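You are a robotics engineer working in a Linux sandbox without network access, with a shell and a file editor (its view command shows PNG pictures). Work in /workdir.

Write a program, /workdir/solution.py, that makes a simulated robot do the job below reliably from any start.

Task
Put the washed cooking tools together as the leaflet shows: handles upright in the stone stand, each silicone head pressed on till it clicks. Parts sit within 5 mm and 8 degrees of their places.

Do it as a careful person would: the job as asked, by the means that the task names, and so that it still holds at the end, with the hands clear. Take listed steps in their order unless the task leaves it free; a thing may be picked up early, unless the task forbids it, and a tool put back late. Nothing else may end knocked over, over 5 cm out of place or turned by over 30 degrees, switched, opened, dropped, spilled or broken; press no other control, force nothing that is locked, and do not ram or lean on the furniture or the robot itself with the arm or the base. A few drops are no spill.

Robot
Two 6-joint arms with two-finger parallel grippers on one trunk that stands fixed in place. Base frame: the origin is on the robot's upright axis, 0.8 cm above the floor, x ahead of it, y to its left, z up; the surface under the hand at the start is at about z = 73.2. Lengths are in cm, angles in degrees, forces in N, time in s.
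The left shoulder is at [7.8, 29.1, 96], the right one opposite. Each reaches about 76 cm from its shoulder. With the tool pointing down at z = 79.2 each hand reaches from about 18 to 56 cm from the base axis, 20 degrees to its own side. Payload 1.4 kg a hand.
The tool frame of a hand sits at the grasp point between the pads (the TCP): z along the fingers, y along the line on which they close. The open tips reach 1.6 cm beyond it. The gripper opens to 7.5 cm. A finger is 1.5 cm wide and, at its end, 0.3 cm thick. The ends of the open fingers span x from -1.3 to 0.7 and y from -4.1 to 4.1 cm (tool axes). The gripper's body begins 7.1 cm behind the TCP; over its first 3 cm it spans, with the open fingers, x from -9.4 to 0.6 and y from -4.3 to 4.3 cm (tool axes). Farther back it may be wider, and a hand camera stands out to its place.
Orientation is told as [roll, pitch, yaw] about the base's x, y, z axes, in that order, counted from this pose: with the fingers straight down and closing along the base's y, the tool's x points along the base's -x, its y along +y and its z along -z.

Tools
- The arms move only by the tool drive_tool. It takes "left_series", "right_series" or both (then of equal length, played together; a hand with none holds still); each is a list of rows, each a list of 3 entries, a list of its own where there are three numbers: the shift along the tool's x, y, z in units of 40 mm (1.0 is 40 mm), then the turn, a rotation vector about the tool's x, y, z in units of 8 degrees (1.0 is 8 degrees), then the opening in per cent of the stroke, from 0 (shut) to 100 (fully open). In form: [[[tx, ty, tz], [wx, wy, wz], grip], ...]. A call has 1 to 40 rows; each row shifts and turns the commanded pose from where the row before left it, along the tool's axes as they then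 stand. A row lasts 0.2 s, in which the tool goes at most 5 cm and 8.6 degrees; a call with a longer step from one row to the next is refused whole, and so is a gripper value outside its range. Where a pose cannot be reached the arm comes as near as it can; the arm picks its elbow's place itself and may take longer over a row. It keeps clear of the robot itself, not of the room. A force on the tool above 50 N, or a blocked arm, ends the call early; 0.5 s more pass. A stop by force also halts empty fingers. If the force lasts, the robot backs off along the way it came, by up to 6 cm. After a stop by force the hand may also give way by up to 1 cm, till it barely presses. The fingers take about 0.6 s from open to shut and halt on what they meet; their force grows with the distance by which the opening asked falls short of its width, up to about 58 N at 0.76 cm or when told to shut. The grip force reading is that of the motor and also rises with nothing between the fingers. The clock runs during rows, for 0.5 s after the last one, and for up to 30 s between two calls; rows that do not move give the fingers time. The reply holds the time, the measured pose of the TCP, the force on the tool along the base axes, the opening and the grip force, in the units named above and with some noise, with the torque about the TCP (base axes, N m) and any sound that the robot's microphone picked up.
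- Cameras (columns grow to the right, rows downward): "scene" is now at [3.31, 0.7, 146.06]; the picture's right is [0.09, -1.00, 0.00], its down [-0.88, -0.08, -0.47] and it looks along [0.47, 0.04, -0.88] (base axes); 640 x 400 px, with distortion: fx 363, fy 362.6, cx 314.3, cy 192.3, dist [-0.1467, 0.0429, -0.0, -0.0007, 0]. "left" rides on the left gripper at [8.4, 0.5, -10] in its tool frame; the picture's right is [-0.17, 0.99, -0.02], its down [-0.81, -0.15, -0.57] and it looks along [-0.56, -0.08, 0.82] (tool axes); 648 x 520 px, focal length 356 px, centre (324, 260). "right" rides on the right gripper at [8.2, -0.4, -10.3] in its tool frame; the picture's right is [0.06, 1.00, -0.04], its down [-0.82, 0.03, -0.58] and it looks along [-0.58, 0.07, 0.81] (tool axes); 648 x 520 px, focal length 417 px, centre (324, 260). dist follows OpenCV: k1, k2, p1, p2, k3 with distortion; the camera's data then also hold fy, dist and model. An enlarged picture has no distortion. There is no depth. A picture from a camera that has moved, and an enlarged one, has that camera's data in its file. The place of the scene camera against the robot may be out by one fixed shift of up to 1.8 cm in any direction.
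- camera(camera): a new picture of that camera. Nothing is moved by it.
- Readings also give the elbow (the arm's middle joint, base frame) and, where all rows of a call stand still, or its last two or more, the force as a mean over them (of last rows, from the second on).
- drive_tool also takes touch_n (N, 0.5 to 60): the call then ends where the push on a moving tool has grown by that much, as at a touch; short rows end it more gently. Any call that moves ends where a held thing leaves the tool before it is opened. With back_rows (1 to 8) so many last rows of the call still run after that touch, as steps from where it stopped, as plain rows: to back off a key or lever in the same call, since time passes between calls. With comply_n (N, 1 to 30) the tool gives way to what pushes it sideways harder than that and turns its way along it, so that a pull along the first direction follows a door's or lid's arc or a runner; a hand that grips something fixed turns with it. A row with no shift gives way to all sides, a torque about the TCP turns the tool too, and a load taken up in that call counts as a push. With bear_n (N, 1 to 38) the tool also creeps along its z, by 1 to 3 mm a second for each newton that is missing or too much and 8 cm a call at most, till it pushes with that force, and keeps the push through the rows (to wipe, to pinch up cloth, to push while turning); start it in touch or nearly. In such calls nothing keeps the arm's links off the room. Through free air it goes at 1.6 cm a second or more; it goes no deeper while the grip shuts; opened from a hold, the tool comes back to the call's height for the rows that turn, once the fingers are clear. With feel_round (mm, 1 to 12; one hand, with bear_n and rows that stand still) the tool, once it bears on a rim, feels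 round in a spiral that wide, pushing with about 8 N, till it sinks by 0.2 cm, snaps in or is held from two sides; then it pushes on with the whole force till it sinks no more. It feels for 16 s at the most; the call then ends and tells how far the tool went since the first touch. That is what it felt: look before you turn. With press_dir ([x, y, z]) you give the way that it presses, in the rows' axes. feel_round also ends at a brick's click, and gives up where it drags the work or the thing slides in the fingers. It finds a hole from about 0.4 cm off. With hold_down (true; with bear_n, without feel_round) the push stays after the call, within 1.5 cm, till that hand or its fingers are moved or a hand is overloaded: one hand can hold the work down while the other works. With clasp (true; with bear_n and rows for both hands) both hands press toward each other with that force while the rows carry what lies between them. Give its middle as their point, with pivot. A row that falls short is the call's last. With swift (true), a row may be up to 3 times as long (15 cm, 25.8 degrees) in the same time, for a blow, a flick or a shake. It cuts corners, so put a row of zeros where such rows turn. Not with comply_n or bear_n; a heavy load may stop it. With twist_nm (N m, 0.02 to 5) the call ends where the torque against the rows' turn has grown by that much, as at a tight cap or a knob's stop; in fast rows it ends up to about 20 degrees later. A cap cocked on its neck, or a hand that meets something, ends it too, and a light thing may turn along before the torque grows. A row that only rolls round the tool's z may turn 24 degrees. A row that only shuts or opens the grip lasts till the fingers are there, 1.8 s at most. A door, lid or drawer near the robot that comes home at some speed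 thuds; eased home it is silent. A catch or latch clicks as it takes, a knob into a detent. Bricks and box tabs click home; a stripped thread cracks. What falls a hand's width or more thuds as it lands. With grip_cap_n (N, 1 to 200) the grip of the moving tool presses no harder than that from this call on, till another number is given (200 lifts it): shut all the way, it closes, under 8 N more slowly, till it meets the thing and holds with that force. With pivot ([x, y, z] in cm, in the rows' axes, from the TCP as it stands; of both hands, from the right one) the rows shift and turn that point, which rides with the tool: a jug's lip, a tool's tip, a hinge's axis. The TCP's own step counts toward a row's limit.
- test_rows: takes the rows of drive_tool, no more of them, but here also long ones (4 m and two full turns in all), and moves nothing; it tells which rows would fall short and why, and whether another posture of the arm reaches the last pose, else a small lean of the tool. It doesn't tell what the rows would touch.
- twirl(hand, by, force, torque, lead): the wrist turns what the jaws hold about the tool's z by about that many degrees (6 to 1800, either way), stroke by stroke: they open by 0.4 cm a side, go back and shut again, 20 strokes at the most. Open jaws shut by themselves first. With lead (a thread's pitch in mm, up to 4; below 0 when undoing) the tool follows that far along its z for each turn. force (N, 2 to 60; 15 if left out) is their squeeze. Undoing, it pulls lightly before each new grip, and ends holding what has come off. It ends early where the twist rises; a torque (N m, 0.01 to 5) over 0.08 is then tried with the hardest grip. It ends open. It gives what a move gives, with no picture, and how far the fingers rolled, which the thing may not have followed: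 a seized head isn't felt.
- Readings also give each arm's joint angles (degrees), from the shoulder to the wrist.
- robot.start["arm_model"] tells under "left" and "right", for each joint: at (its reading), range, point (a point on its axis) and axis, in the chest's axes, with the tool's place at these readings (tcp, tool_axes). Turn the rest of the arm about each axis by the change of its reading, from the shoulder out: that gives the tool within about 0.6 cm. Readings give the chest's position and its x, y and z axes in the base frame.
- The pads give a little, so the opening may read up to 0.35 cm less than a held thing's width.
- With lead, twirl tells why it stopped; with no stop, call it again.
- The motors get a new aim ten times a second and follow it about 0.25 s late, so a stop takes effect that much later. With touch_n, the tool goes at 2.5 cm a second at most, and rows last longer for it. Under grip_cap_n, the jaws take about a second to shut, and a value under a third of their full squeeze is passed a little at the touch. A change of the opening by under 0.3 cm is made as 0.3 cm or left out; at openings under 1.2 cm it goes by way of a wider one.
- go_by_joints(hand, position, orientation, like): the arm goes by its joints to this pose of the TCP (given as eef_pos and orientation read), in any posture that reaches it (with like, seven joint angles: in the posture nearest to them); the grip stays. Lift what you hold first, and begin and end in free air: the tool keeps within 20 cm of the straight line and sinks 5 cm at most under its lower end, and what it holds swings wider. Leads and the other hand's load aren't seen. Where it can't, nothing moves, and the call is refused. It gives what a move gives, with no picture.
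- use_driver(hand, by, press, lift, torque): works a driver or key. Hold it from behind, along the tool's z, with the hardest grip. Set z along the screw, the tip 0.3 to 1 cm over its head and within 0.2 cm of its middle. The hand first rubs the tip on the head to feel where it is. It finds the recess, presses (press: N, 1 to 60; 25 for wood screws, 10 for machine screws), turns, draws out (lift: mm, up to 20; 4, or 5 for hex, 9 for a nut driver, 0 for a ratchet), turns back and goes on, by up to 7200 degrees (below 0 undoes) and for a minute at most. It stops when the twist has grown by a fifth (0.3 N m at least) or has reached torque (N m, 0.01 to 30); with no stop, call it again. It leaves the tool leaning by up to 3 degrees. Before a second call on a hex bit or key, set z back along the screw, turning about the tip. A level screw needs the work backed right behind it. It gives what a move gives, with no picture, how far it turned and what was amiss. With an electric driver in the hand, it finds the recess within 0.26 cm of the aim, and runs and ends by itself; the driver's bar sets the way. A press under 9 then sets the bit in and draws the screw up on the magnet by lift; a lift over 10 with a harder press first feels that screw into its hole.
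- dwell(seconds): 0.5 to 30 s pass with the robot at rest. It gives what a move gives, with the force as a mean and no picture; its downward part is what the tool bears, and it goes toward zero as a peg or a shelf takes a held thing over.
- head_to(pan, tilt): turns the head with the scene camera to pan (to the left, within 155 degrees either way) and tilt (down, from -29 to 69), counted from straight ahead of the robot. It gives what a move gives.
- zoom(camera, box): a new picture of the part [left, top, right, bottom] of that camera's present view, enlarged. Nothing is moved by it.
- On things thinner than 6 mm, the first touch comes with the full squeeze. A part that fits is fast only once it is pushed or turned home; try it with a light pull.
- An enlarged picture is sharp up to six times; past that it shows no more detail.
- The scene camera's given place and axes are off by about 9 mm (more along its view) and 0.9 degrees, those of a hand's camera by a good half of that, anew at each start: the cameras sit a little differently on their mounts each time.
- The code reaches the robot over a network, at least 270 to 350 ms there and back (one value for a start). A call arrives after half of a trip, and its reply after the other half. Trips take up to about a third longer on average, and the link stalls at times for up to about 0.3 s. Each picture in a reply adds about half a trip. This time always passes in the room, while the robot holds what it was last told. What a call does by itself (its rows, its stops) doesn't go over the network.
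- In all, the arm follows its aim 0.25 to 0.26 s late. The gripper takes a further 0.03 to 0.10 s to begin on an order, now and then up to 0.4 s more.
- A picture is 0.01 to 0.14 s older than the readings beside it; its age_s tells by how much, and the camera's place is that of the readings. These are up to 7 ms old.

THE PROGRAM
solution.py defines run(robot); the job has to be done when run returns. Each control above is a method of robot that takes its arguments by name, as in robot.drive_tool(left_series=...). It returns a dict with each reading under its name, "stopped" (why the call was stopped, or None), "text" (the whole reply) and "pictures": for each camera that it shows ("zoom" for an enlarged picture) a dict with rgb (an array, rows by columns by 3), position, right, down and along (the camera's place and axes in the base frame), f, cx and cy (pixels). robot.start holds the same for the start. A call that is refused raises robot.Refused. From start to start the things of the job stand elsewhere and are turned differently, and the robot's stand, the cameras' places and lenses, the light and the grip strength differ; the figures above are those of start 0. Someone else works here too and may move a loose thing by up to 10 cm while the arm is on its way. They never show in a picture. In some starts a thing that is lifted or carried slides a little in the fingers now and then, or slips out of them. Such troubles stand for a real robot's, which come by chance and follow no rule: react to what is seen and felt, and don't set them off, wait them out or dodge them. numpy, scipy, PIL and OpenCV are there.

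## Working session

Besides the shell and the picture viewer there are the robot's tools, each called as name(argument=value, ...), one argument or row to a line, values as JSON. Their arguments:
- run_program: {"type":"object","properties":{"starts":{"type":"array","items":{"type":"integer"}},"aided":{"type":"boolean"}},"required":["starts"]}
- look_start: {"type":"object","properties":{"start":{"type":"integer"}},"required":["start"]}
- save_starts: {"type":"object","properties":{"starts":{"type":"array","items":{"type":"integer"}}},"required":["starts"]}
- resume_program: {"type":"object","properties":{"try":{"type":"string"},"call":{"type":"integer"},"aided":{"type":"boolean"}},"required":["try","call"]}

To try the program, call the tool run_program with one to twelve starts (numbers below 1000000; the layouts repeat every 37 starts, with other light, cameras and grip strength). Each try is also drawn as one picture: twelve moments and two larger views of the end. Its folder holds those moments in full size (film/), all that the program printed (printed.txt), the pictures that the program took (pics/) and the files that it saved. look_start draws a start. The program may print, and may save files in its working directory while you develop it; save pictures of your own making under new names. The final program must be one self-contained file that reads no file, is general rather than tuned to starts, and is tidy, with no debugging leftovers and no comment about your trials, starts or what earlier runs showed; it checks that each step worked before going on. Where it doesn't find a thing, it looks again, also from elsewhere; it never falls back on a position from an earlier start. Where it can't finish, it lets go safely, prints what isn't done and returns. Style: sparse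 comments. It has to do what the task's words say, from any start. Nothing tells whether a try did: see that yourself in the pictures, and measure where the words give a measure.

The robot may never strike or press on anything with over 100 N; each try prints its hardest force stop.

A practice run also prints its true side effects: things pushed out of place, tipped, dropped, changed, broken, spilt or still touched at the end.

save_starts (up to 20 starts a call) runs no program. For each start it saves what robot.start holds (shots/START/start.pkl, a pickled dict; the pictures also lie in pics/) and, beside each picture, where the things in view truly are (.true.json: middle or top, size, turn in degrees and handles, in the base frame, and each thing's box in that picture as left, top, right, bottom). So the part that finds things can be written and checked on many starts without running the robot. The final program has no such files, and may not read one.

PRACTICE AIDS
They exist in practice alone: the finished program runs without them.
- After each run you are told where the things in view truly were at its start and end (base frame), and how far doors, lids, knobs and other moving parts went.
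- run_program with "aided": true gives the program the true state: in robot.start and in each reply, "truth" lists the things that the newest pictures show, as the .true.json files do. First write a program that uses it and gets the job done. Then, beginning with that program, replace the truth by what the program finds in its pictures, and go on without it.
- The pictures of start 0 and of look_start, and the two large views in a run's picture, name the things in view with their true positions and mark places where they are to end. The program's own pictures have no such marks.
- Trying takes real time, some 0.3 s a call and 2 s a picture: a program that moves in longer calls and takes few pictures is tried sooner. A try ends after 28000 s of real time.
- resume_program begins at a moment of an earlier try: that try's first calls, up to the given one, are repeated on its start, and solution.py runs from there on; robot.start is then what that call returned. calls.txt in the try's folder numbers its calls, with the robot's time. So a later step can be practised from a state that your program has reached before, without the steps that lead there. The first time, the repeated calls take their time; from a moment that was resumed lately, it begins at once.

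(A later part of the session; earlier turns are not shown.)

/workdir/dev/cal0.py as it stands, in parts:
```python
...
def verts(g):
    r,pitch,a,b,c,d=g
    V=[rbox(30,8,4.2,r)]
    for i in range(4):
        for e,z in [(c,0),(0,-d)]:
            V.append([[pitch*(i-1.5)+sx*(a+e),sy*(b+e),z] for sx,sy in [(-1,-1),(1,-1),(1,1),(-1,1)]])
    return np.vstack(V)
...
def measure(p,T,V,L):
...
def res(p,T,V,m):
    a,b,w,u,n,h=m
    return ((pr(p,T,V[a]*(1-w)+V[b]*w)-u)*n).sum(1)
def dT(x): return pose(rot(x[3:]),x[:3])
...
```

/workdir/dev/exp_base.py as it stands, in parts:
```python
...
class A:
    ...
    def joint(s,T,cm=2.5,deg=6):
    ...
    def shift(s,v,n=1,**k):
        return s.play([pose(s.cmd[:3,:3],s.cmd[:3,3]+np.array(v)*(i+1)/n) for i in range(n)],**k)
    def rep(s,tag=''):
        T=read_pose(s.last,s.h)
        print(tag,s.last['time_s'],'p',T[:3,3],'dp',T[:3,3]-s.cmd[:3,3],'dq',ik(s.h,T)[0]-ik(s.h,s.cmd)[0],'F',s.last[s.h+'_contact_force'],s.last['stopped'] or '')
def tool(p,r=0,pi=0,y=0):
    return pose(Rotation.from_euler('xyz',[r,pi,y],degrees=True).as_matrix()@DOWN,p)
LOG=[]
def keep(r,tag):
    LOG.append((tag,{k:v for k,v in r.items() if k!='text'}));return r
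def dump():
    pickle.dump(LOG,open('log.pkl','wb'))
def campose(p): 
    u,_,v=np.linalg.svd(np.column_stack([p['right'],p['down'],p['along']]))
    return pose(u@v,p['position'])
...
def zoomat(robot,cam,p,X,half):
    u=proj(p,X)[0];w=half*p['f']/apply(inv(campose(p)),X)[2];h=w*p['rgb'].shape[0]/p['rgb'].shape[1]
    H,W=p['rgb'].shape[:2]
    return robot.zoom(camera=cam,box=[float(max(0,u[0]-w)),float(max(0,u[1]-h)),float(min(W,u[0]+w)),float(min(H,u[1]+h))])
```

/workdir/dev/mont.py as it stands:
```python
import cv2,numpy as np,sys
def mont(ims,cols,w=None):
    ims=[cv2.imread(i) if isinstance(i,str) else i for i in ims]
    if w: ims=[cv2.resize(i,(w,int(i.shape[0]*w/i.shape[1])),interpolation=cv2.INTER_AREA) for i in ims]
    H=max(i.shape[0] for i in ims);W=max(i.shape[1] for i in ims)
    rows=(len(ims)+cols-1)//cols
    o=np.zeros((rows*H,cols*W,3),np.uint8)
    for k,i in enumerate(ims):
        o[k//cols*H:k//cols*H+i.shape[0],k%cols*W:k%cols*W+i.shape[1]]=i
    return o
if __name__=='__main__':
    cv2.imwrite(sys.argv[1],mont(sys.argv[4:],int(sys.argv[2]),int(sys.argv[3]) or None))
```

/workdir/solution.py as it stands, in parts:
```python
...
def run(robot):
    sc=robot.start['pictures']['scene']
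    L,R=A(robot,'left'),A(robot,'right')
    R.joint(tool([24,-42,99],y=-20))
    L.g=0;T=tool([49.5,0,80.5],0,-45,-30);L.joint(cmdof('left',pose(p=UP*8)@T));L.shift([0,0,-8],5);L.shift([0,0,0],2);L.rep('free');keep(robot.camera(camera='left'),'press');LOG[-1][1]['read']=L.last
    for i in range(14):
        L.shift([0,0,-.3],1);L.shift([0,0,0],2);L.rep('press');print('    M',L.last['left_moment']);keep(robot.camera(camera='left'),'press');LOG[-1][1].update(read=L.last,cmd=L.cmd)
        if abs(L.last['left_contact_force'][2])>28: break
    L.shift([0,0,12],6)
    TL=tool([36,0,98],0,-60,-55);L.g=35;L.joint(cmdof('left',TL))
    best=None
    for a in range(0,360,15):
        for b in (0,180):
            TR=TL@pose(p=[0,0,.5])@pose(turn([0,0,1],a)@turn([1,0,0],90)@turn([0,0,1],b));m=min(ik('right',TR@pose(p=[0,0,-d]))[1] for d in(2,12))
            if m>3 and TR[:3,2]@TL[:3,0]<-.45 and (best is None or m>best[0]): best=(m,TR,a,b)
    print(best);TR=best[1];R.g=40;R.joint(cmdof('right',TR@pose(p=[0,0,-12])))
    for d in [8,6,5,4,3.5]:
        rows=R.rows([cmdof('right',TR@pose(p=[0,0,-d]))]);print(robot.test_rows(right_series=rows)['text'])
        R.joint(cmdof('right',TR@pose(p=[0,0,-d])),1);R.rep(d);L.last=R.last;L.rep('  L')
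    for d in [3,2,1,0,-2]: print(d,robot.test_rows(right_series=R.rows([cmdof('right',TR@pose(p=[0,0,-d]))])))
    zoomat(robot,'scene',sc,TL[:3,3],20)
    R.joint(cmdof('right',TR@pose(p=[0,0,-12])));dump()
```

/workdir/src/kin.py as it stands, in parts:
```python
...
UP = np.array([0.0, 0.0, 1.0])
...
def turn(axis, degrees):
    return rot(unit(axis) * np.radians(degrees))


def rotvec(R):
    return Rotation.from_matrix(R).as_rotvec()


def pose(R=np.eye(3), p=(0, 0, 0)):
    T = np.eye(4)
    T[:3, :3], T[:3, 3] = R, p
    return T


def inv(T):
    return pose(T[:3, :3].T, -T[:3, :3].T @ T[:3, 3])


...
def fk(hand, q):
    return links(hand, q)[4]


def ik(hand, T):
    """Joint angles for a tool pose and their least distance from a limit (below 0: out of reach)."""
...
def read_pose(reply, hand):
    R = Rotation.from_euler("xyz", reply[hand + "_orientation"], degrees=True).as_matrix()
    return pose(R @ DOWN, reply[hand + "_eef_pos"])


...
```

run_program(
  starts=[0],
  aided=true,
)

```text
start 0: the program crashed; ended at 57 s after 49 calls; force stops 0; side effects: none; picture: runs/008_start0/film.png
truly, at the start (base frame, cm): stone utensil stand middle [50.0, -0.1, 75.3], turned -101.0 degrees; beech handle middle [39.7, 44.1, 76.1], turned -56.0 degrees; beech handle middle [44.1, 39.5, 76.1], turned -74.0 degrees; beech handle middle [45.6, 35.3, 76.1], turned -71.0 degrees; beech handle middle [45.8, 29.0, 76.1], turned -84.0 degrees; pink spatula head middle [40.9, -42.5, 79.4], turned 56.0 degrees; green turner head middle [38.4, -28.4, 79.5], turned -114.0 degrees; yellow scraper head middle [40.0, -38.7, 75.0], turned 124.0 degrees; blue brush head middle [35.5, -21.1, 74.6], turned -86.0 degrees; pegged drying board middle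 [40.7, -34.5, 74.6], turned -114.0 degrees; ribbed drying board middle [44.2, 37.6, 74.3], turned -67.0 degrees; leaflet middle [70.9, 0.9, 86.4], turned -84.0 degrees
truly, at the end (base frame, cm): stone utensil stand middle [50.0, -0.1, 75.3], turned -101.0 degrees; beech handle middle [39.7, 44.1, 76.1], turned -56.0 degrees; beech handle middle [45.8, 29.0, 76.1], turned -84.0 degrees; pink spatula head middle [40.9, -42.5, 79.4], turned 56.0 degrees; green turner head middle [38.4, -28.4, 79.5], turned -114.0 degrees; yellow scraper head middle [40.0, -38.7, 75.0], turned 124.0 degrees; blue brush head middle [35.5, -21.1, 74.6], turned -86.0 degrees; pegged drying board middle [40.7, -34.5, 74.6], turned -114.0 degrees; leaflet middle [70.9, 0.9, 86.4], turned -84.0 degrees
 -0.32 -0.13  0.54  0.3   0.4 ] F [-0.4, 0.5, 2.5] 
press 13.5 p [49.08 -0.07 80.64] dp [-0.14 -0.1   0.14] dq [ 0.23 -0.24 -0.07  0.49  0.28  0.4 ] F [-1.0, 1.1, 1.8] 
    M [0.01, 0.07, 0.02]
press 16.4 p [49.13 -0.07 80.44] dp [-0.09 -0.1   0.24] dq [ 0.2  -0.31 -0.23  0.72  0.25  0.37] F [-0.3, 0.1, 1.6] 
    M [-0.01, 0.09, 0.01]
press 19.3 p [49.08 -0.04 80.1 ] dp [-0.14 -0.07  0.2 ] dq [ 0.2  -0.36 -0.03  0.56  0.25  0.38] F [-1.3, 0.4, 1.8] 
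    M [0.0, 0.03, 0.0]
press 22.2 p [49.04 -0.03 79.78] dp [-0.18 -0.06  0.18] dq [ 0.22 -0.4   0.1   0.47  0.27  0.39] F [0.2, 0.0, 1.8] 
    M [0.0, 0.05, -0.04]
press 25.1 p [49.03 -0.01 79.45] dp [-0.19 -0.04  0.15] dq [ 0.2  -0.37  0.06  0.58  0.24  0.39] F [-3.7, 1.8, 2.2] 
    M [0.03, 0.03, -0.01]
press 28.1 p [49.05  0.01 79.13] dp [-0.17 -0.02  0.13] dq [ 0.21 -0.33  0.04  0.57  0.34  0.39] F [-2.6, 1.7, 1.6] 
    M [0.01, 0.03, 0.03]
press 31.0 p [49.19 -0.13 79.02] dp [-0.03 -0.16  0.32] dq [ 0.23 -0.4  -0.02  0.2   0.32  0.36] F [-2.9, 3.2, 2.9] 
    M [0.03, 0.04, -0.04]
press 33.8 p [49.53 -0.35 78.97] dp [ 0.31 -0.38  0.57] dq [ 0.19 -0.34 -0.06 -0.95  0.26  0.34] F [-0.7, 0.1, 3.6] 
    M [-0.04, 0.01, 0.02]
press 36.8 p [49.64 -0.52 78.94] dp [ 0.42 -0.55  0.84] dq [ 0.29 -0.52 -0.14 -1.18  0.36  0.42] F [0.1, 0.5, 3.9] 
    M [0.0, 0.02, 0.01]
press 39.6 p [49.81 -0.61 78.94] dp [ 0.59 -0.64  1.14] dq [ 0.27 -0.75 -0.22 -1.38  0.37  0.41] F [0.4, 0.2, 4.5] 
    M [-0.07, 0.04, -0.01]
press 42.5 p [50.17 -0.79 78.85] dp [ 0.95 -0.82  1.35] dq [ 0.18 -0.62 -0.14 -2.81  0.29  0.33] F [-2.2, 1.7, 5.6] 
    M [-0.04, 0.04, -0.03]
press 45.5 p [50.3  -0.87 78.81] dp [ 1.08 -0.9   1.61] dq [ 0.14 -0.86  0.02 -3.35  0.2   0.29] F [-0.5, -0.4, 6.4] 
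    M [-0.02, 0.0, -0.02]
press 48.4 p [50.56 -1.   78.79] dp [ 1.34 -1.03  1.89] dq [ 0.1  -0.93  0.07 -4.23  0.22  0.28] F [-1.1, 0.6, 6.9] 
    M [-0.04, 0.0, -0.02]
press 51.5 p [50.79 -1.19 78.74] dp [ 1.57 -1.22  2.14] dq [ 0.14 -0.93 -0.03 -4.95  0.3   0.32] F [-1.4, 2.1, 7.6] 
    M [-0.06, -0.01, -0.03]
None
Traceback (most recent call last):
  File "solution.py", line 160, in run
    print(best);TR=best[1];R.g=40;R.joint(cmdof('right',TR@pose(p=[0,0,-12])))
                   ~~~~^^^
TypeError: 'NoneType' object is not subscriptable
```

```bash
cd /workdir; cut -c1-230 runs/008_start0/printed.txt | head -48
```

```text
free 10.6 p [49.11 -0.1  81.04] dp [-0.11 -0.13  0.24] dq [ 0.25 -0.32 -0.13  0.54  0.3   0.4 ] F [-0.4, 0.5, 2.5] 
press 13.5 p [49.08 -0.07 80.64] dp [-0.14 -0.1   0.14] dq [ 0.23 -0.24 -0.07  0.49  0.28  0.4 ] F [-1.0, 1.1, 1.8] 
    M [0.01, 0.07, 0.02]
press 16.4 p [49.13 -0.07 80.44] dp [-0.09 -0.1   0.24] dq [ 0.2  -0.31 -0.23  0.72  0.25  0.37] F [-0.3, 0.1, 1.6] 
    M [-0.01, 0.09, 0.01]
press 19.3 p [49.08 -0.04 80.1 ] dp [-0.14 -0.07  0.2 ] dq [ 0.2  -0.36 -0.03  0.56  0.25  0.38] F [-1.3, 0.4, 1.8] 
    M [0.0, 0.03, 0.0]
press 22.2 p [49.04 -0.03 79.78] dp [-0.18 -0.06  0.18] dq [ 0.22 -0.4   0.1   0.47  0.27  0.39] F [0.2, 0.0, 1.8] 
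    M [0.0, 0.05, -0.04]
press 25.1 p [49.03 -0.01 79.45] dp [-0.19 -0.04  0.15] dq [ 0.2  -0.37  0.06  0.58  0.24  0.39] F [-3.7, 1.8, 2.2] 
    M [0.03, 0.03, -0.01]
press 28.1 p [49.05  0.01 79.13] dp [-0.17 -0.02  0.13] dq [ 0.21 -0.33  0.04  0.57  0.34  0.39] F [-2.6, 1.7, 1.6] 
    M [0.01, 0.03, 0.03]
press 31.0 p [49.19 -0.13 79.02] dp [-0.03 -0.16  0.32] dq [ 0.23 -0.4  -0.02  0.2   0.32  0.36] F [-2.9, 3.2, 2.9] 
    M [0.03, 0.04, -0.04]
press 33.8 p [49.53 -0.35 78.97] dp [ 0.31 -0.38  0.57] dq [ 0.19 -0.34 -0.06 -0.95  0.26  0.34] F [-0.7, 0.1, 3.6] 
    M [-0.04, 0.01, 0.02]
press 36.8 p [49.64 -0.52 78.94] dp [ 0.42 -0.55  0.84] dq [ 0.29 -0.52 -0.14 -1.18  0.36  0.42] F [0.1, 0.5, 3.9] 
    M [0.0, 0.02, 0.01]
press 39.6 p [49.81 -0.61 78.94] dp [ 0.59 -0.64  1.14] dq [ 0.27 -0.75 -0.22 -1.38  0.37  0.41] F [0.4, 0.2, 4.5] 
    M [-0.07, 0.04, -0.01]
press 42.5 p [50.17 -0.79 78.85] dp [ 0.95 -0.82  1.35] dq [ 0.18 -0.62 -0.14 -2.81  0.29  0.33] F [-2.2, 1.7, 5.6] 
    M [-0.04, 0.04, -0.03]
press 45.5 p [50.3  -0.87 78.81] dp [ 1.08 -0.9   1.61] dq [ 0.14 -0.86  0.02 -3.35  0.2   0.29] F [-0.5, -0.4, 6.4] 
    M [-0.02, 0.0, -0.02]
press 48.4 p [50.56 -1.   78.79] dp [ 1.34 -1.03  1.89] dq [ 0.1  -0.93  0.07 -4.23  0.22  0.28] F [-1.1, 0.6, 6.9] 
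    M [-0.04, 0.0, -0.02]
press 51.5 p [50.79 -1.19 78.74] dp [ 1.57 -1.22  2.14] dq [ 0.14 -0.93 -0.03 -4.95  0.3   0.32] F [-1.4, 2.1, 7.6] 
    M [-0.06, -0.01, -0.03]
None
Traceback (most recent call last):
  File "solution.py", line 160, in run
    print(best);TR=best[1];R.g=40;R.joint(cmdof('right',TR@pose(p=[0,0,-12])))
                   ~~~~^^^
TypeError: 'NoneType' object is not subscriptable
```

```bash
cd /workdir; cat >> src/kin.py <<'E'


def jacobian(hand, q):
    """Shift (cm) and turn (rad) of the tool along the base axes for a degree of each joint."""
    T = fk(hand, q)
    moved = [fk(hand, q + 0.01 * step) for step in np.eye(6)]
    return np.array([np.r_[M[:3, 3] - T[:3, 3], rotvec(M[:3, :3] @ T[:3, :3].T)] for M in moved]).T / 0.01
E
cat > dev/e5.py <<'E'
OFF={'left':np.array([-0.43,0.82,-0.69,0.01,-1.45,-2.12]),'right':np.array([-0.74,0.25,0.05,0.82,-0.78,4.7])}
def cmdof(h,T): 
    q,m=ik(h,T);assert m>0,(q,m);return fk(h,q-OFF[h])
def run(robot):
    sc=robot.start['pictures']['scene']
    L,R=A(robot,'left'),A(robot,'right')
    R.joint(tool([24,-42,99],y=-20))
    for T in [tool([49.5,0,79.5],0,-45,-30),tool([49.5,0,79.5],0,-50,-85)]:
        L.g=0;L.joint(cmdof('left',pose(p=UP*8)@T));L.shift([0,0,-8],5);L.shift([0,0,-.9],3);L.shift([0,0,0],2)
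        q0=ik('left',read_pose(L.last,'left'))[0];J=jacobian('left',q0)*57.3;J[:3]/=100;c=ik('left',L.cmd)[0];T0=read_pose(L.last,'left');K=np.array([200,200,200,10,10,10])/57.3
        for i in range(9):
            q=ik('left',read_pose(L.last,'left'))[0];T1=read_pose(L.last,'left')
            W=np.r_[L.last['left_contact_force'],L.last['left_moment']];print('dp',T1[:3,3]-T0[:3,3],'dq',q-c,'tau',J.T@W,'F',W[:3],L.last['stopped'] or '')
            keep(robot.camera(camera='left'),'press');LOG[-1][1].update(read=L.last,cmd=L.cmd,tau=J.T@W)
            if i==8 or np.linalg.norm(T1[:3,3]-T0[:3,3])>1.5: break
            e=np.r_[T0[:2,3]-T1[:2,3],0,rotvec(T0[:3,:3]@T1[:3,:3].T)]
            c=c+J.T@[0,0,-3,0,0,0]/K+.7*np.linalg.solve(jacobian('left',q0),e);L.joint(fk('left',c),.7);L.shift([0,0,0],2)
        L.joint(fk('left',q0),1);L.shift([0,0,12],6)
    best=None
    for i in range(4000):
        TL=pose(Rotation.random(random_state=i).as_matrix(),[36,0,98]);ml=ik('left',TL)[1]
        if ml<5: continue
        for b in (90,270):
            TR=TL@pose(p=[0,0,.5])@pose(turn([0,1,0],90)@turn([0,0,1],b))@pose(turn([0,1,0],-30));m=min([ml]+[ik('right',TR@pose(p=[0,0,-d]))[1] for d in(2,12)])
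            if (best is None or m>best[0]): best=(m,TR,TL)
    print(best[0]);_,TR,TL=best;L.g=35;L.joint(cmdof('left',TL));R.g=30;R.joint(cmdof('right',TR@pose(p=[0,0,-14])))
    for d in [10,8,7,6,5.5]:
        rows=R.rows([cmdof('right',TR@pose(p=[0,0,-d]))]);print(robot.test_rows(right_series=rows)['text'])
        R.joint(cmdof('right',TR@pose(p=[0,0,-d])),1);R.rep(d);L.last=R.last;L.rep('  L')
    for d in [5,4,3,2,1,0,-2]: print(d,robot.test_rows(right_series=R.rows([cmdof('right',TR@pose(p=[0,0,-d]))]))['text'])
    zoomat(robot,'scene',sc,TL[:3,3],20)
    R.joint(cmdof('right',TR@pose(p=[0,0,-12])));dump()
E
cat src/kin.py dev/exp_base.py dev/e5.py > solution.py
```

```text
(no output)
```

run_program(
  starts=[0],
  aided=true,
)

```text
start 0: the program ran to its end; ended at 101 s after 81 calls; force stops 0; side effects: none; picture: runs/009_start0/film.png
truly, at the start (base frame, cm): stone utensil stand middle [50.0, -0.1, 75.3], turned -101.0 degrees; beech handle middle [39.7, 44.1, 76.1], turned -56.0 degrees; beech handle middle [44.1, 39.5, 76.1], turned -74.0 degrees; beech handle middle [45.6, 35.3, 76.1], turned -71.0 degrees; beech handle middle [45.8, 29.0, 76.1], turned -84.0 degrees; pink spatula head middle [40.9, -42.5, 79.4], turned 56.0 degrees; green turner head middle [38.4, -28.4, 79.5], turned -114.0 degrees; yellow scraper head middle [40.0, -38.7, 75.0], turned 124.0 degrees; blue brush head middle [35.5, -21.1, 74.6], turned -86.0 degrees; pegged drying board middle [40.7, -34.5, 74.6], turned -114.0 degrees; ribbed drying board middle [44.2, 37.6, 74.3], turned -67.0 degrees; leaflet middle [70.9, 0.9, 86.4], turned -84.0 degrees
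truly, at the end (base frame, cm): stone utensil stand middle [50.0, -0.1, 75.3], turned -101.0 degrees; beech handle middle [39.7, 44.1, 76.1], turned -56.0 degrees; beech handle middle [44.1, 39.5, 76.1], turned -74.0 degrees; beech handle middle [45.6, 35.3, 76.1], turned -71.0 degrees; beech handle middle [45.8, 29.0, 76.1], turned -84.0 degrees; pink spatula head middle [40.9, -42.5, 79.4], turned 56.0 degrees; green turner head middle [38.4, -28.4, 79.5], turned -114.0 degrees; yellow scraper head middle [40.0, -38.7, 75.0], turned 124.0 degrees; blue brush head middle [35.5, -21.1, 74.6], turned -86.0 degrees; leaflet middle [70.9, 0.9, 86.4], turned -84.0 degrees; pegged drying board middle [40.7, -34.5, 74.6], turned -114.0 degrees
] 
dp [-0.03 -0.17 -0.1 ] dq [ 0.21 -0.5  -0.08 -1.98 -0.95  0.12] tau [-0.16 -3.09 -1.91 -0.59 -0.39  0.02] F [0.3 0.1 6.1] 
dp [ 0.01  0.05 -0.25] dq [-0.02 -0.56 -0.66 -3.16 -2.59 -0.06] tau [ 0.67 -4.66 -2.65 -0.77 -0.88  0.03] F [-1.2 -0.8  9.4] 
dp [-0.26 -0.13 -0.38] dq [ 0.18 -0.99 -0.5  -5.06 -4.02  0.12] tau [ 0.33 -5.89 -3.67 -1.19 -0.96 -0.02] F [ 0.1 -0.8 11.5] 
dp [-0.15 -0.05 -0.49] dq [ 0.16 -1.32 -0.6  -6.83 -5.43  0.26] tau [ 0.39 -7.71 -4.86 -1.58 -1.29 -0.01] F [ 0.4 -1.1 15. ] 
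dp [-0.29  0.16 -0.75] dq [ 0.05 -1.72 -0.35 -8.42 -6.78  0.3 ] tau [ 0.08 -8.9  -5.57 -1.79 -1.34 -0.01] F [ 0.6 -0.6 17.4] 
dp [-0.06 -0.01 -0.89] dq [ 0.08 -1.75 -1.08 -9.65 -8.05  0.31] tau [  0.03 -12.01  -7.52  -2.44  -1.72  -0.05] F [ 0.8 -0.7 23.4] 
dp [-0.35  0.22 -1.31] dq [  0.01  -1.94  -1.04 -10.73  -9.34  -0.03] tau [ -0.14 -13.18  -8.54  -2.92  -1.85  -0.15] F [ 2.  -1.  25.2] 
dp [-0.19  0.13 -1.54] dq [  0.07  -2.12  -1.44 -11.9  -10.26  -0.12] tau [  0.52 -14.53  -8.95  -2.9   -2.39  -0.11] F [ 0.  -1.  28.4] 
49.52917946970915
every row is in reach
10 89.4 p [ 30.55  -5.98 104.1 ] dp [-0.11  0.    0.04] dq [ 0.24 -0.14 -0.06  0.26  0.22 -0.09] F [-0.9, 0.4, 2.3] 
  L 89.4 p [35.65  0.28 97.65] dp [-0.05  0.1  -0.31] dq [-0.23  0.23  0.28 -0.03 -0.52 -0.4 ] F [0.5, 1.0, -0.7] 
every row is in reach
8 91.2 p [ 31.75  -4.94 102.92] dp [-0.03 -0.09  0.07] dq [-0.06 -0.14 -0.13  0.35 -0.02 -0.28] F [0.7, -0.7, 2.6] 
  L 91.2 p [35.65  0.28 97.65] dp [-0.05  0.1  -0.31] dq [-0.23  0.23  0.28 -0.03 -0.52 -0.4 ] F [1.2, 0.9, 0.2] 
every row is in reach
7 92.9 p [ 32.26  -4.29 102.17] dp [-0.08 -0.01 -0.08] dq [ 0.1   0.04 -0.04  0.27  0.05 -0.14] F [-1.3, -2.9, -1.4] 
  L 92.9 p [35.65  0.28 97.65] dp [-0.05  0.1  -0.31] dq [-0.23  0.23  0.28 -0.03 -0.52 -0.4 ] F [0.2, -0.9, -0.2] 
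every row is in reach
6 94.5 p [ 32.8   -3.77 101.56] dp [-0.1  -0.06 -0.08] dq [ 0.06 -0.03 -0.02  0.38  0.02 -0.23] F [-1.3, -3.3, -1.2] 
  L 94.5 p [35.65  0.28 97.65] dp [-0.05  0.1  -0.31] dq [-0.23  0.23  0.28 -0.03 -0.52 -0.4 ] F [0.3, -0.2, -0.4] 
every row is in reach
5.5 95.9 p [ 33.1   -3.47 101.26] dp [-0.08 -0.04 -0.08] dq [ 0.06  0.03 -0.07  0.37  0.02 -0.23] F [-2.4, -1.9, -1.2] 
  L 95.9 p [35.65  0.28 97.65] dp [-0.05  0.1  -0.31] dq [-0.23  0.23  0.28 -0.03 -0.52 -0.4 ] F [0.9, 1.0, -0.4] 
5 every row is in reach
4 every row is in reach
3 every row is in reach
2 every row is in reach
1 every row is in reach
0 every row is in reach
-2 every row is in reach
```

```bash
cd /workdir; cut -c1-200 runs/009_start0/printed.txt | head -28; cat > dev/cal2.py <<'E'
from cal0 import *
G=[0.3,7.2,.977,.626,.18,.29];V=verts(G);k=30.8/30;TS=pose(turn(UP,-101),[50,-.1,77.5]);st=pickle.load(open('shots/0/start.pkl','rb'));X=inv(read_pose(st,'left'))@campose(st['pictures']['left'])
off=np.array([-0.43,0.82,-0.69,0.01,-1.45,-2.12]);he=dT(np.array([0.06,-0.14,-0.36,0,.006,.0045]))
for t,r in pickle.load(open('runs/009_start0/log.pkl','rb')):
    p=r['pictures']['left'];q=ik('left',campose(p)@inv(X))[0];T0=fk('left',q+off);T=inv(T0@X@he)@TS
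    for L in [20,14,10,6,4,3,2]:
        m=measure(p,T,V*k,L);o=least_squares(lambda x:res(p,T@dT(x),V*k,m),np.zeros(6),loss='cauchy',f_scale=L/4,x_scale=[1,1,1,.1,.1,.1]);T=T@dT(o.x)
    T1=TS@inv(T)@inv(X@he);print(T1[:3,3]-T0[:3,3],ik('left',T1)[0]-q-off,round(np.median(abs(o.fun)),2))
E
python3 dev/cal2.py
```

```text
dp [0. 0. 0.] dq [ 0.19 -0.3   0.03  0.42 -0.02  0.3 ] tau [-0.23 -1.02 -0.63 -0.21  0.06 -0.04] F [0.3 0.4 2.2] 
dp [ 0.1   0.01 -0.11] dq [ 0.15 -0.54 -0.01 -2.8   0.19  0.3 ] tau [-0.35 -2.15 -0.87 -0.28  0.14 -0.06] F [-1.3  1.8  4.9] 
dp [ 0.07  0.04 -0.24] dq [ 0.14 -0.75 -0.34 -5.31  0.45  0.15] tau [-0.4  -3.96 -1.73 -0.63  0.2  -0.03] F [-2.4  2.6  8.8] 
dp [ 0.04  0.13 -0.42] dq [ 0.01 -0.97 -0.68 -7.63  0.47 -0.01] tau [ 0.4  -6.33 -3.9  -1.68 -0.03  0.04] F [-1.3  0.  12.6] 
dp [-0.07  0.05 -0.56] dq [  0.02  -1.36  -0.5  -10.69   0.46  -0.11] tau [-0.52 -8.55 -5.88 -2.6   0.29 -0.01] F [ 1.4  0.2 16.3] 
dp [-0.05  0.04 -0.83] dq [  0.    -1.37  -1.1  -12.74   0.58  -0.02] tau [-0.29 -9.86 -6.78 -3.    0.25 -0.04] F [ 1.3 -0.2 18.8] 
dp [-0.3   0.19 -1.12] dq [  0.03  -1.77  -1.07 -14.77   0.71  -0.06] tau [  0.16 -12.02  -8.24  -3.66   0.14   0.03] F [ 0.9 -1.  22.9] 
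dp [-0.28  0.2  -1.54] dq [  0.06  -1.81  -1.32 -16.89   0.93  -0.06] tau [  0.47 -13.38  -8.47  -3.65   0.08   0.06] F [-1.6  0.  26.4] 
dp [0. 0. 0.] dq [ 0.09 -0.26  0.09  0.11  0.46 -0.08] tau [ 0.67 -0.81  0.09  0.29 -0.36  0.15] F [-2.5  0.1  2.5] 
dp [-0.03 -0.17 -0.1 ] dq [ 0.21 -0.5  -0.08 -1.98 -0.95  0.12] tau [-0.16 -3.09 -1.91 -0.59 -0.39  0.02] F [0.3 0.1 6.1] 
dp [ 0.01  0.05 -0.25] dq [-0.02 -0.56 -0.66 -3.16 -2.59 -0.06] tau [ 0.67 -4.66 -2.65 -0.77 -0.88  0.03] F [-1.2 -0.8  9.4] 
dp [-0.26 -0.13 -0.38] dq [ 0.18 -0.99 -0.5  -5.06 -4.02  0.12] tau [ 0.33 -5.89 -3.67 -1.19 -0.96 -0.02] F [ 0.1 -0.8 11.5] 
dp [-0.15 -0.05 -0.49] dq [ 0.16 -1.32 -0.6  -6.83 -5.43  0.26] tau [ 0.39 -7.71 -4.86 -1.58 -1.29 -0.01] F [ 0.4 -1.1 15. ] 
dp [-0.29  0.16 -0.75] dq [ 0.05 -1.72 -0.35 -8.42 -6.78  0.3 ] tau [ 0.08 -8.9  -5.57 -1.79 -1.34 -0.01] F [ 0.6 -0.6 17.4] 
dp [-0.06 -0.01 -0.89] dq [ 0.08 -1.75 -1.08 -9.65 -8.05  0.31] tau [  0.03 -12.01  -7.52  -2.44  -1.72  -0.05] F [ 0.8 -0.7 23.4] 
dp [-0.35  0.22 -1.31] dq [  0.01  -1.94  -1.04 -10.73  -9.34  -0.03] tau [ -0.14 -13.18  -8.54  -2.92  -1.85  -0.15] F [ 2.  -1.  25.2] 
dp [-0.19  0.13 -1.54] dq [  0.07  -2.12  -1.44 -11.9  -10.26  -0.12] tau [  0.52 -14.53  -8.95  -2.9   -2.39  -0.11] F [ 0.  -1.  28.4] 
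49.52917946970915
every row is in reach
10 89.4 p [ 30.55  -5.98 104.1 ] dp [-0.11  0.    0.04] dq [ 0.24 -0.14 -0.06  0.26  0.22 -0.09] F [-0.9, 0.4, 2.3] 
  L 89.4 p [35.65  0.28 97.65] dp [-0.05  0.1  -0.31] dq [-0.23  0.23  0.28 -0.03 -0.52 -0.4 ] F [0.5, 1.0, -0.7] 
every row is in reach
8 91.2 p [ 31.75  -4.94 102.92] dp [-0.03 -0.09  0.07] dq [-0.06 -0.14 -0.13  0.35 -0.02 -0.28] F [0.7, -0.7, 2.6] 
  L 91.2 p [35.65  0.28 97.65] dp [-0.05  0.1  -0.31] dq [-0.23  0.23  0.28 -0.03 -0.52 -0.4 ] F [1.2, 0.9, 0.2] 
every row is in reach
7 92.9 p [ 32.26  -4.29 102.17] dp [-0.08 -0.01 -0.08] dq [ 0.1   0.04 -0.04  0.27  0.05 -0.14] F [-1.3, -2.9, -1.4] 
  L 92.9 p [35.65  0.28 97.65] dp [-0.05  0.1  -0.31] dq [-0.23  0.23  0.28 -0.03 -0.52 -0.4 ] F [0.2, -0.9, -0.2] 
every row is in reach
[-0.29  0.72  0.28] [-0.45 -1.53  2.35 -1.15 -0.03 -0.21] 0.33
[-0.23  0.65  0.37] [-0.45 -1.56  2.33 -1.36 -0.11 -0.26] 0.37
[-0.13  0.62  0.49] [-0.42 -1.64  2.31 -1.52  0.13 -0.14] 0.3
[-0.01  1.64  0.76] [-2.03 -2.82  3.88 -2.08 -2.24 -1.96] 0.41
[-0.53  9.64  1.36] [-12.38 -10.05  14.27  -3.17 -11.68  -9.6 ] 0.71
[ 2.68  6.8  -0.61] [-14.18   0.14   3.49  -3.9  -23.28 -14.28] 0.47
[-1.04  3.88  1.59] [-5.33 -3.98 -2.64 15.95 -7.03  0.03] 0.89
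[2.4  8.05 0.17] [-14.91  -2.41  15.94 -24.24 -22.27 -17.09] 0.61
[-0.63 -1.63  2.44] [ -3.79  30.21 -59.89  63.23 -25.98 -30.59] 1.28
[0.25 2.07 0.57] [-4.4  -0.68  3.09 -2.91 -7.96 -0.06] nan
numpy/_core/fromnumeric.py:3860: RuntimeWarning: Mean of empty slice.
  return _methods._mean(a, axis=axis, dtype=dtype,
numpy/_core/_methods.py:144: RuntimeWarning: invalid value encountered in scalar divide
  ret = ret.dtype.type(ret / rcount)
Traceback (most recent call last):
  File "/workdir/dev/cal2.py", line 7, in <module>
    m=measure(p,T,V*k,L);o=least_squares(lambda x:res(p,T@dT(x),V*k,m),np.zeros(6),loss='cauchy',f_scale=L/4,x_scale=[1,1,1,.1,.1,.1]);T=T@dT(o.x)
  File "/workdir/dev/cal0.py", line 41, in measure
    pf=sum(cv2.remap(im,(u[:,None]+d[:,None]*n[:,None]+k*t[:,None]).astype(np.float32),None,cv2.INTER_LINEAR,borderMode=cv2.BORDER_REPLICATE) for k in[-1.5,0,1.5])/3
       ~~~^^^^^^^^^^^^^^^^^^^^^^^^^^^^^^^^^^^^^^^^^^^^^^^^^^^^^^^^^^^^^^^^^^^^^^^^^^^^^^^^^^^^^^^^^^^^^^^^^^^^^^^^^^^^^^^^^^^^^^^^^^^^^^^^^^^^^^^^^^^^^^^^^^^^^^^^^
  File "/workdir/dev/cal0.py", line 41, in <genexpr>
    pf=sum(cv2.remap(im,(u[:,None]+d[:,None]*n[:,None]+k*t[:,None]).astype(np.float32),None,cv2.INTER_LINEAR,borderMode=cv2.BORDER_REPLICATE) for k in[-1.5,0,1.5])/3
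           ~~~~~~~~~^^^^^^^^^^^^^^^^^^^^^^^^^^^^^^^^^^^^^^^^^^^^^^^^^^^^^^^^^^^^^^^^^^^^^^^^^^^^^^^^^^^^^^^^^^^^^^^^^^^^^^^^^^^^^^^^^^^^^^^^^
cv2.error: OpenCV(4.12.0) /io/opencv/modules/imgproc/src/imgwarp.cpp:1713: error: (-215:Assertion failed) dst.cols < SHRT_MAX && dst.rows < SHRT_MAX && src.cols < SHRT_MAX && src.rows < SHRT_MAX in function 'remap'
```

```bash
cd /workdir; python3 - <<'E'
import pickle,sys,cv2;sys.path.insert(0,'dev')
from mont import mont
L=pickle.load(open('runs/009_start0/log.pkl','rb'))
ims=[L[i][1]['pictures']['left']['rgb'][...,::-1] for i in (0,4,7,8,12,16)]
print([L[i][1]['read']['chest position'] for i in (0,4,7)],L[7][1]['read']['chest axes'],[L[i][1]['truth'][0] for i in (7,16)])
cv2.imwrite('view/a.png',mont(ims,3,432))
E
```

```text
[[-0.01, 0.01, 95.99], [-0.03, 0.01, 95.99], [-0.05, 0.01, 95.99]] [[1.0, 0.0, 0.0004], [0.0, 1.0, 0.0], [-0.0004, 0.0, 1.0]] [{'name': 'stone utensil stand', 'centre': [50.0, -0.1, 75.3], 'size': [30.8, 8.2, 4.3], 'yaw': -101.0, 'tilt': 0, 'foot_top_z': [73.2, 77.5]}, {'name': 'stone utensil stand', 'centre': [50.0, -0.1, 75.3], 'size': [30.8, 8.2, 4.3], 'yaw': -101.0, 'tilt': 0, 'foot_top_z': [73.2, 77.5]}]
```

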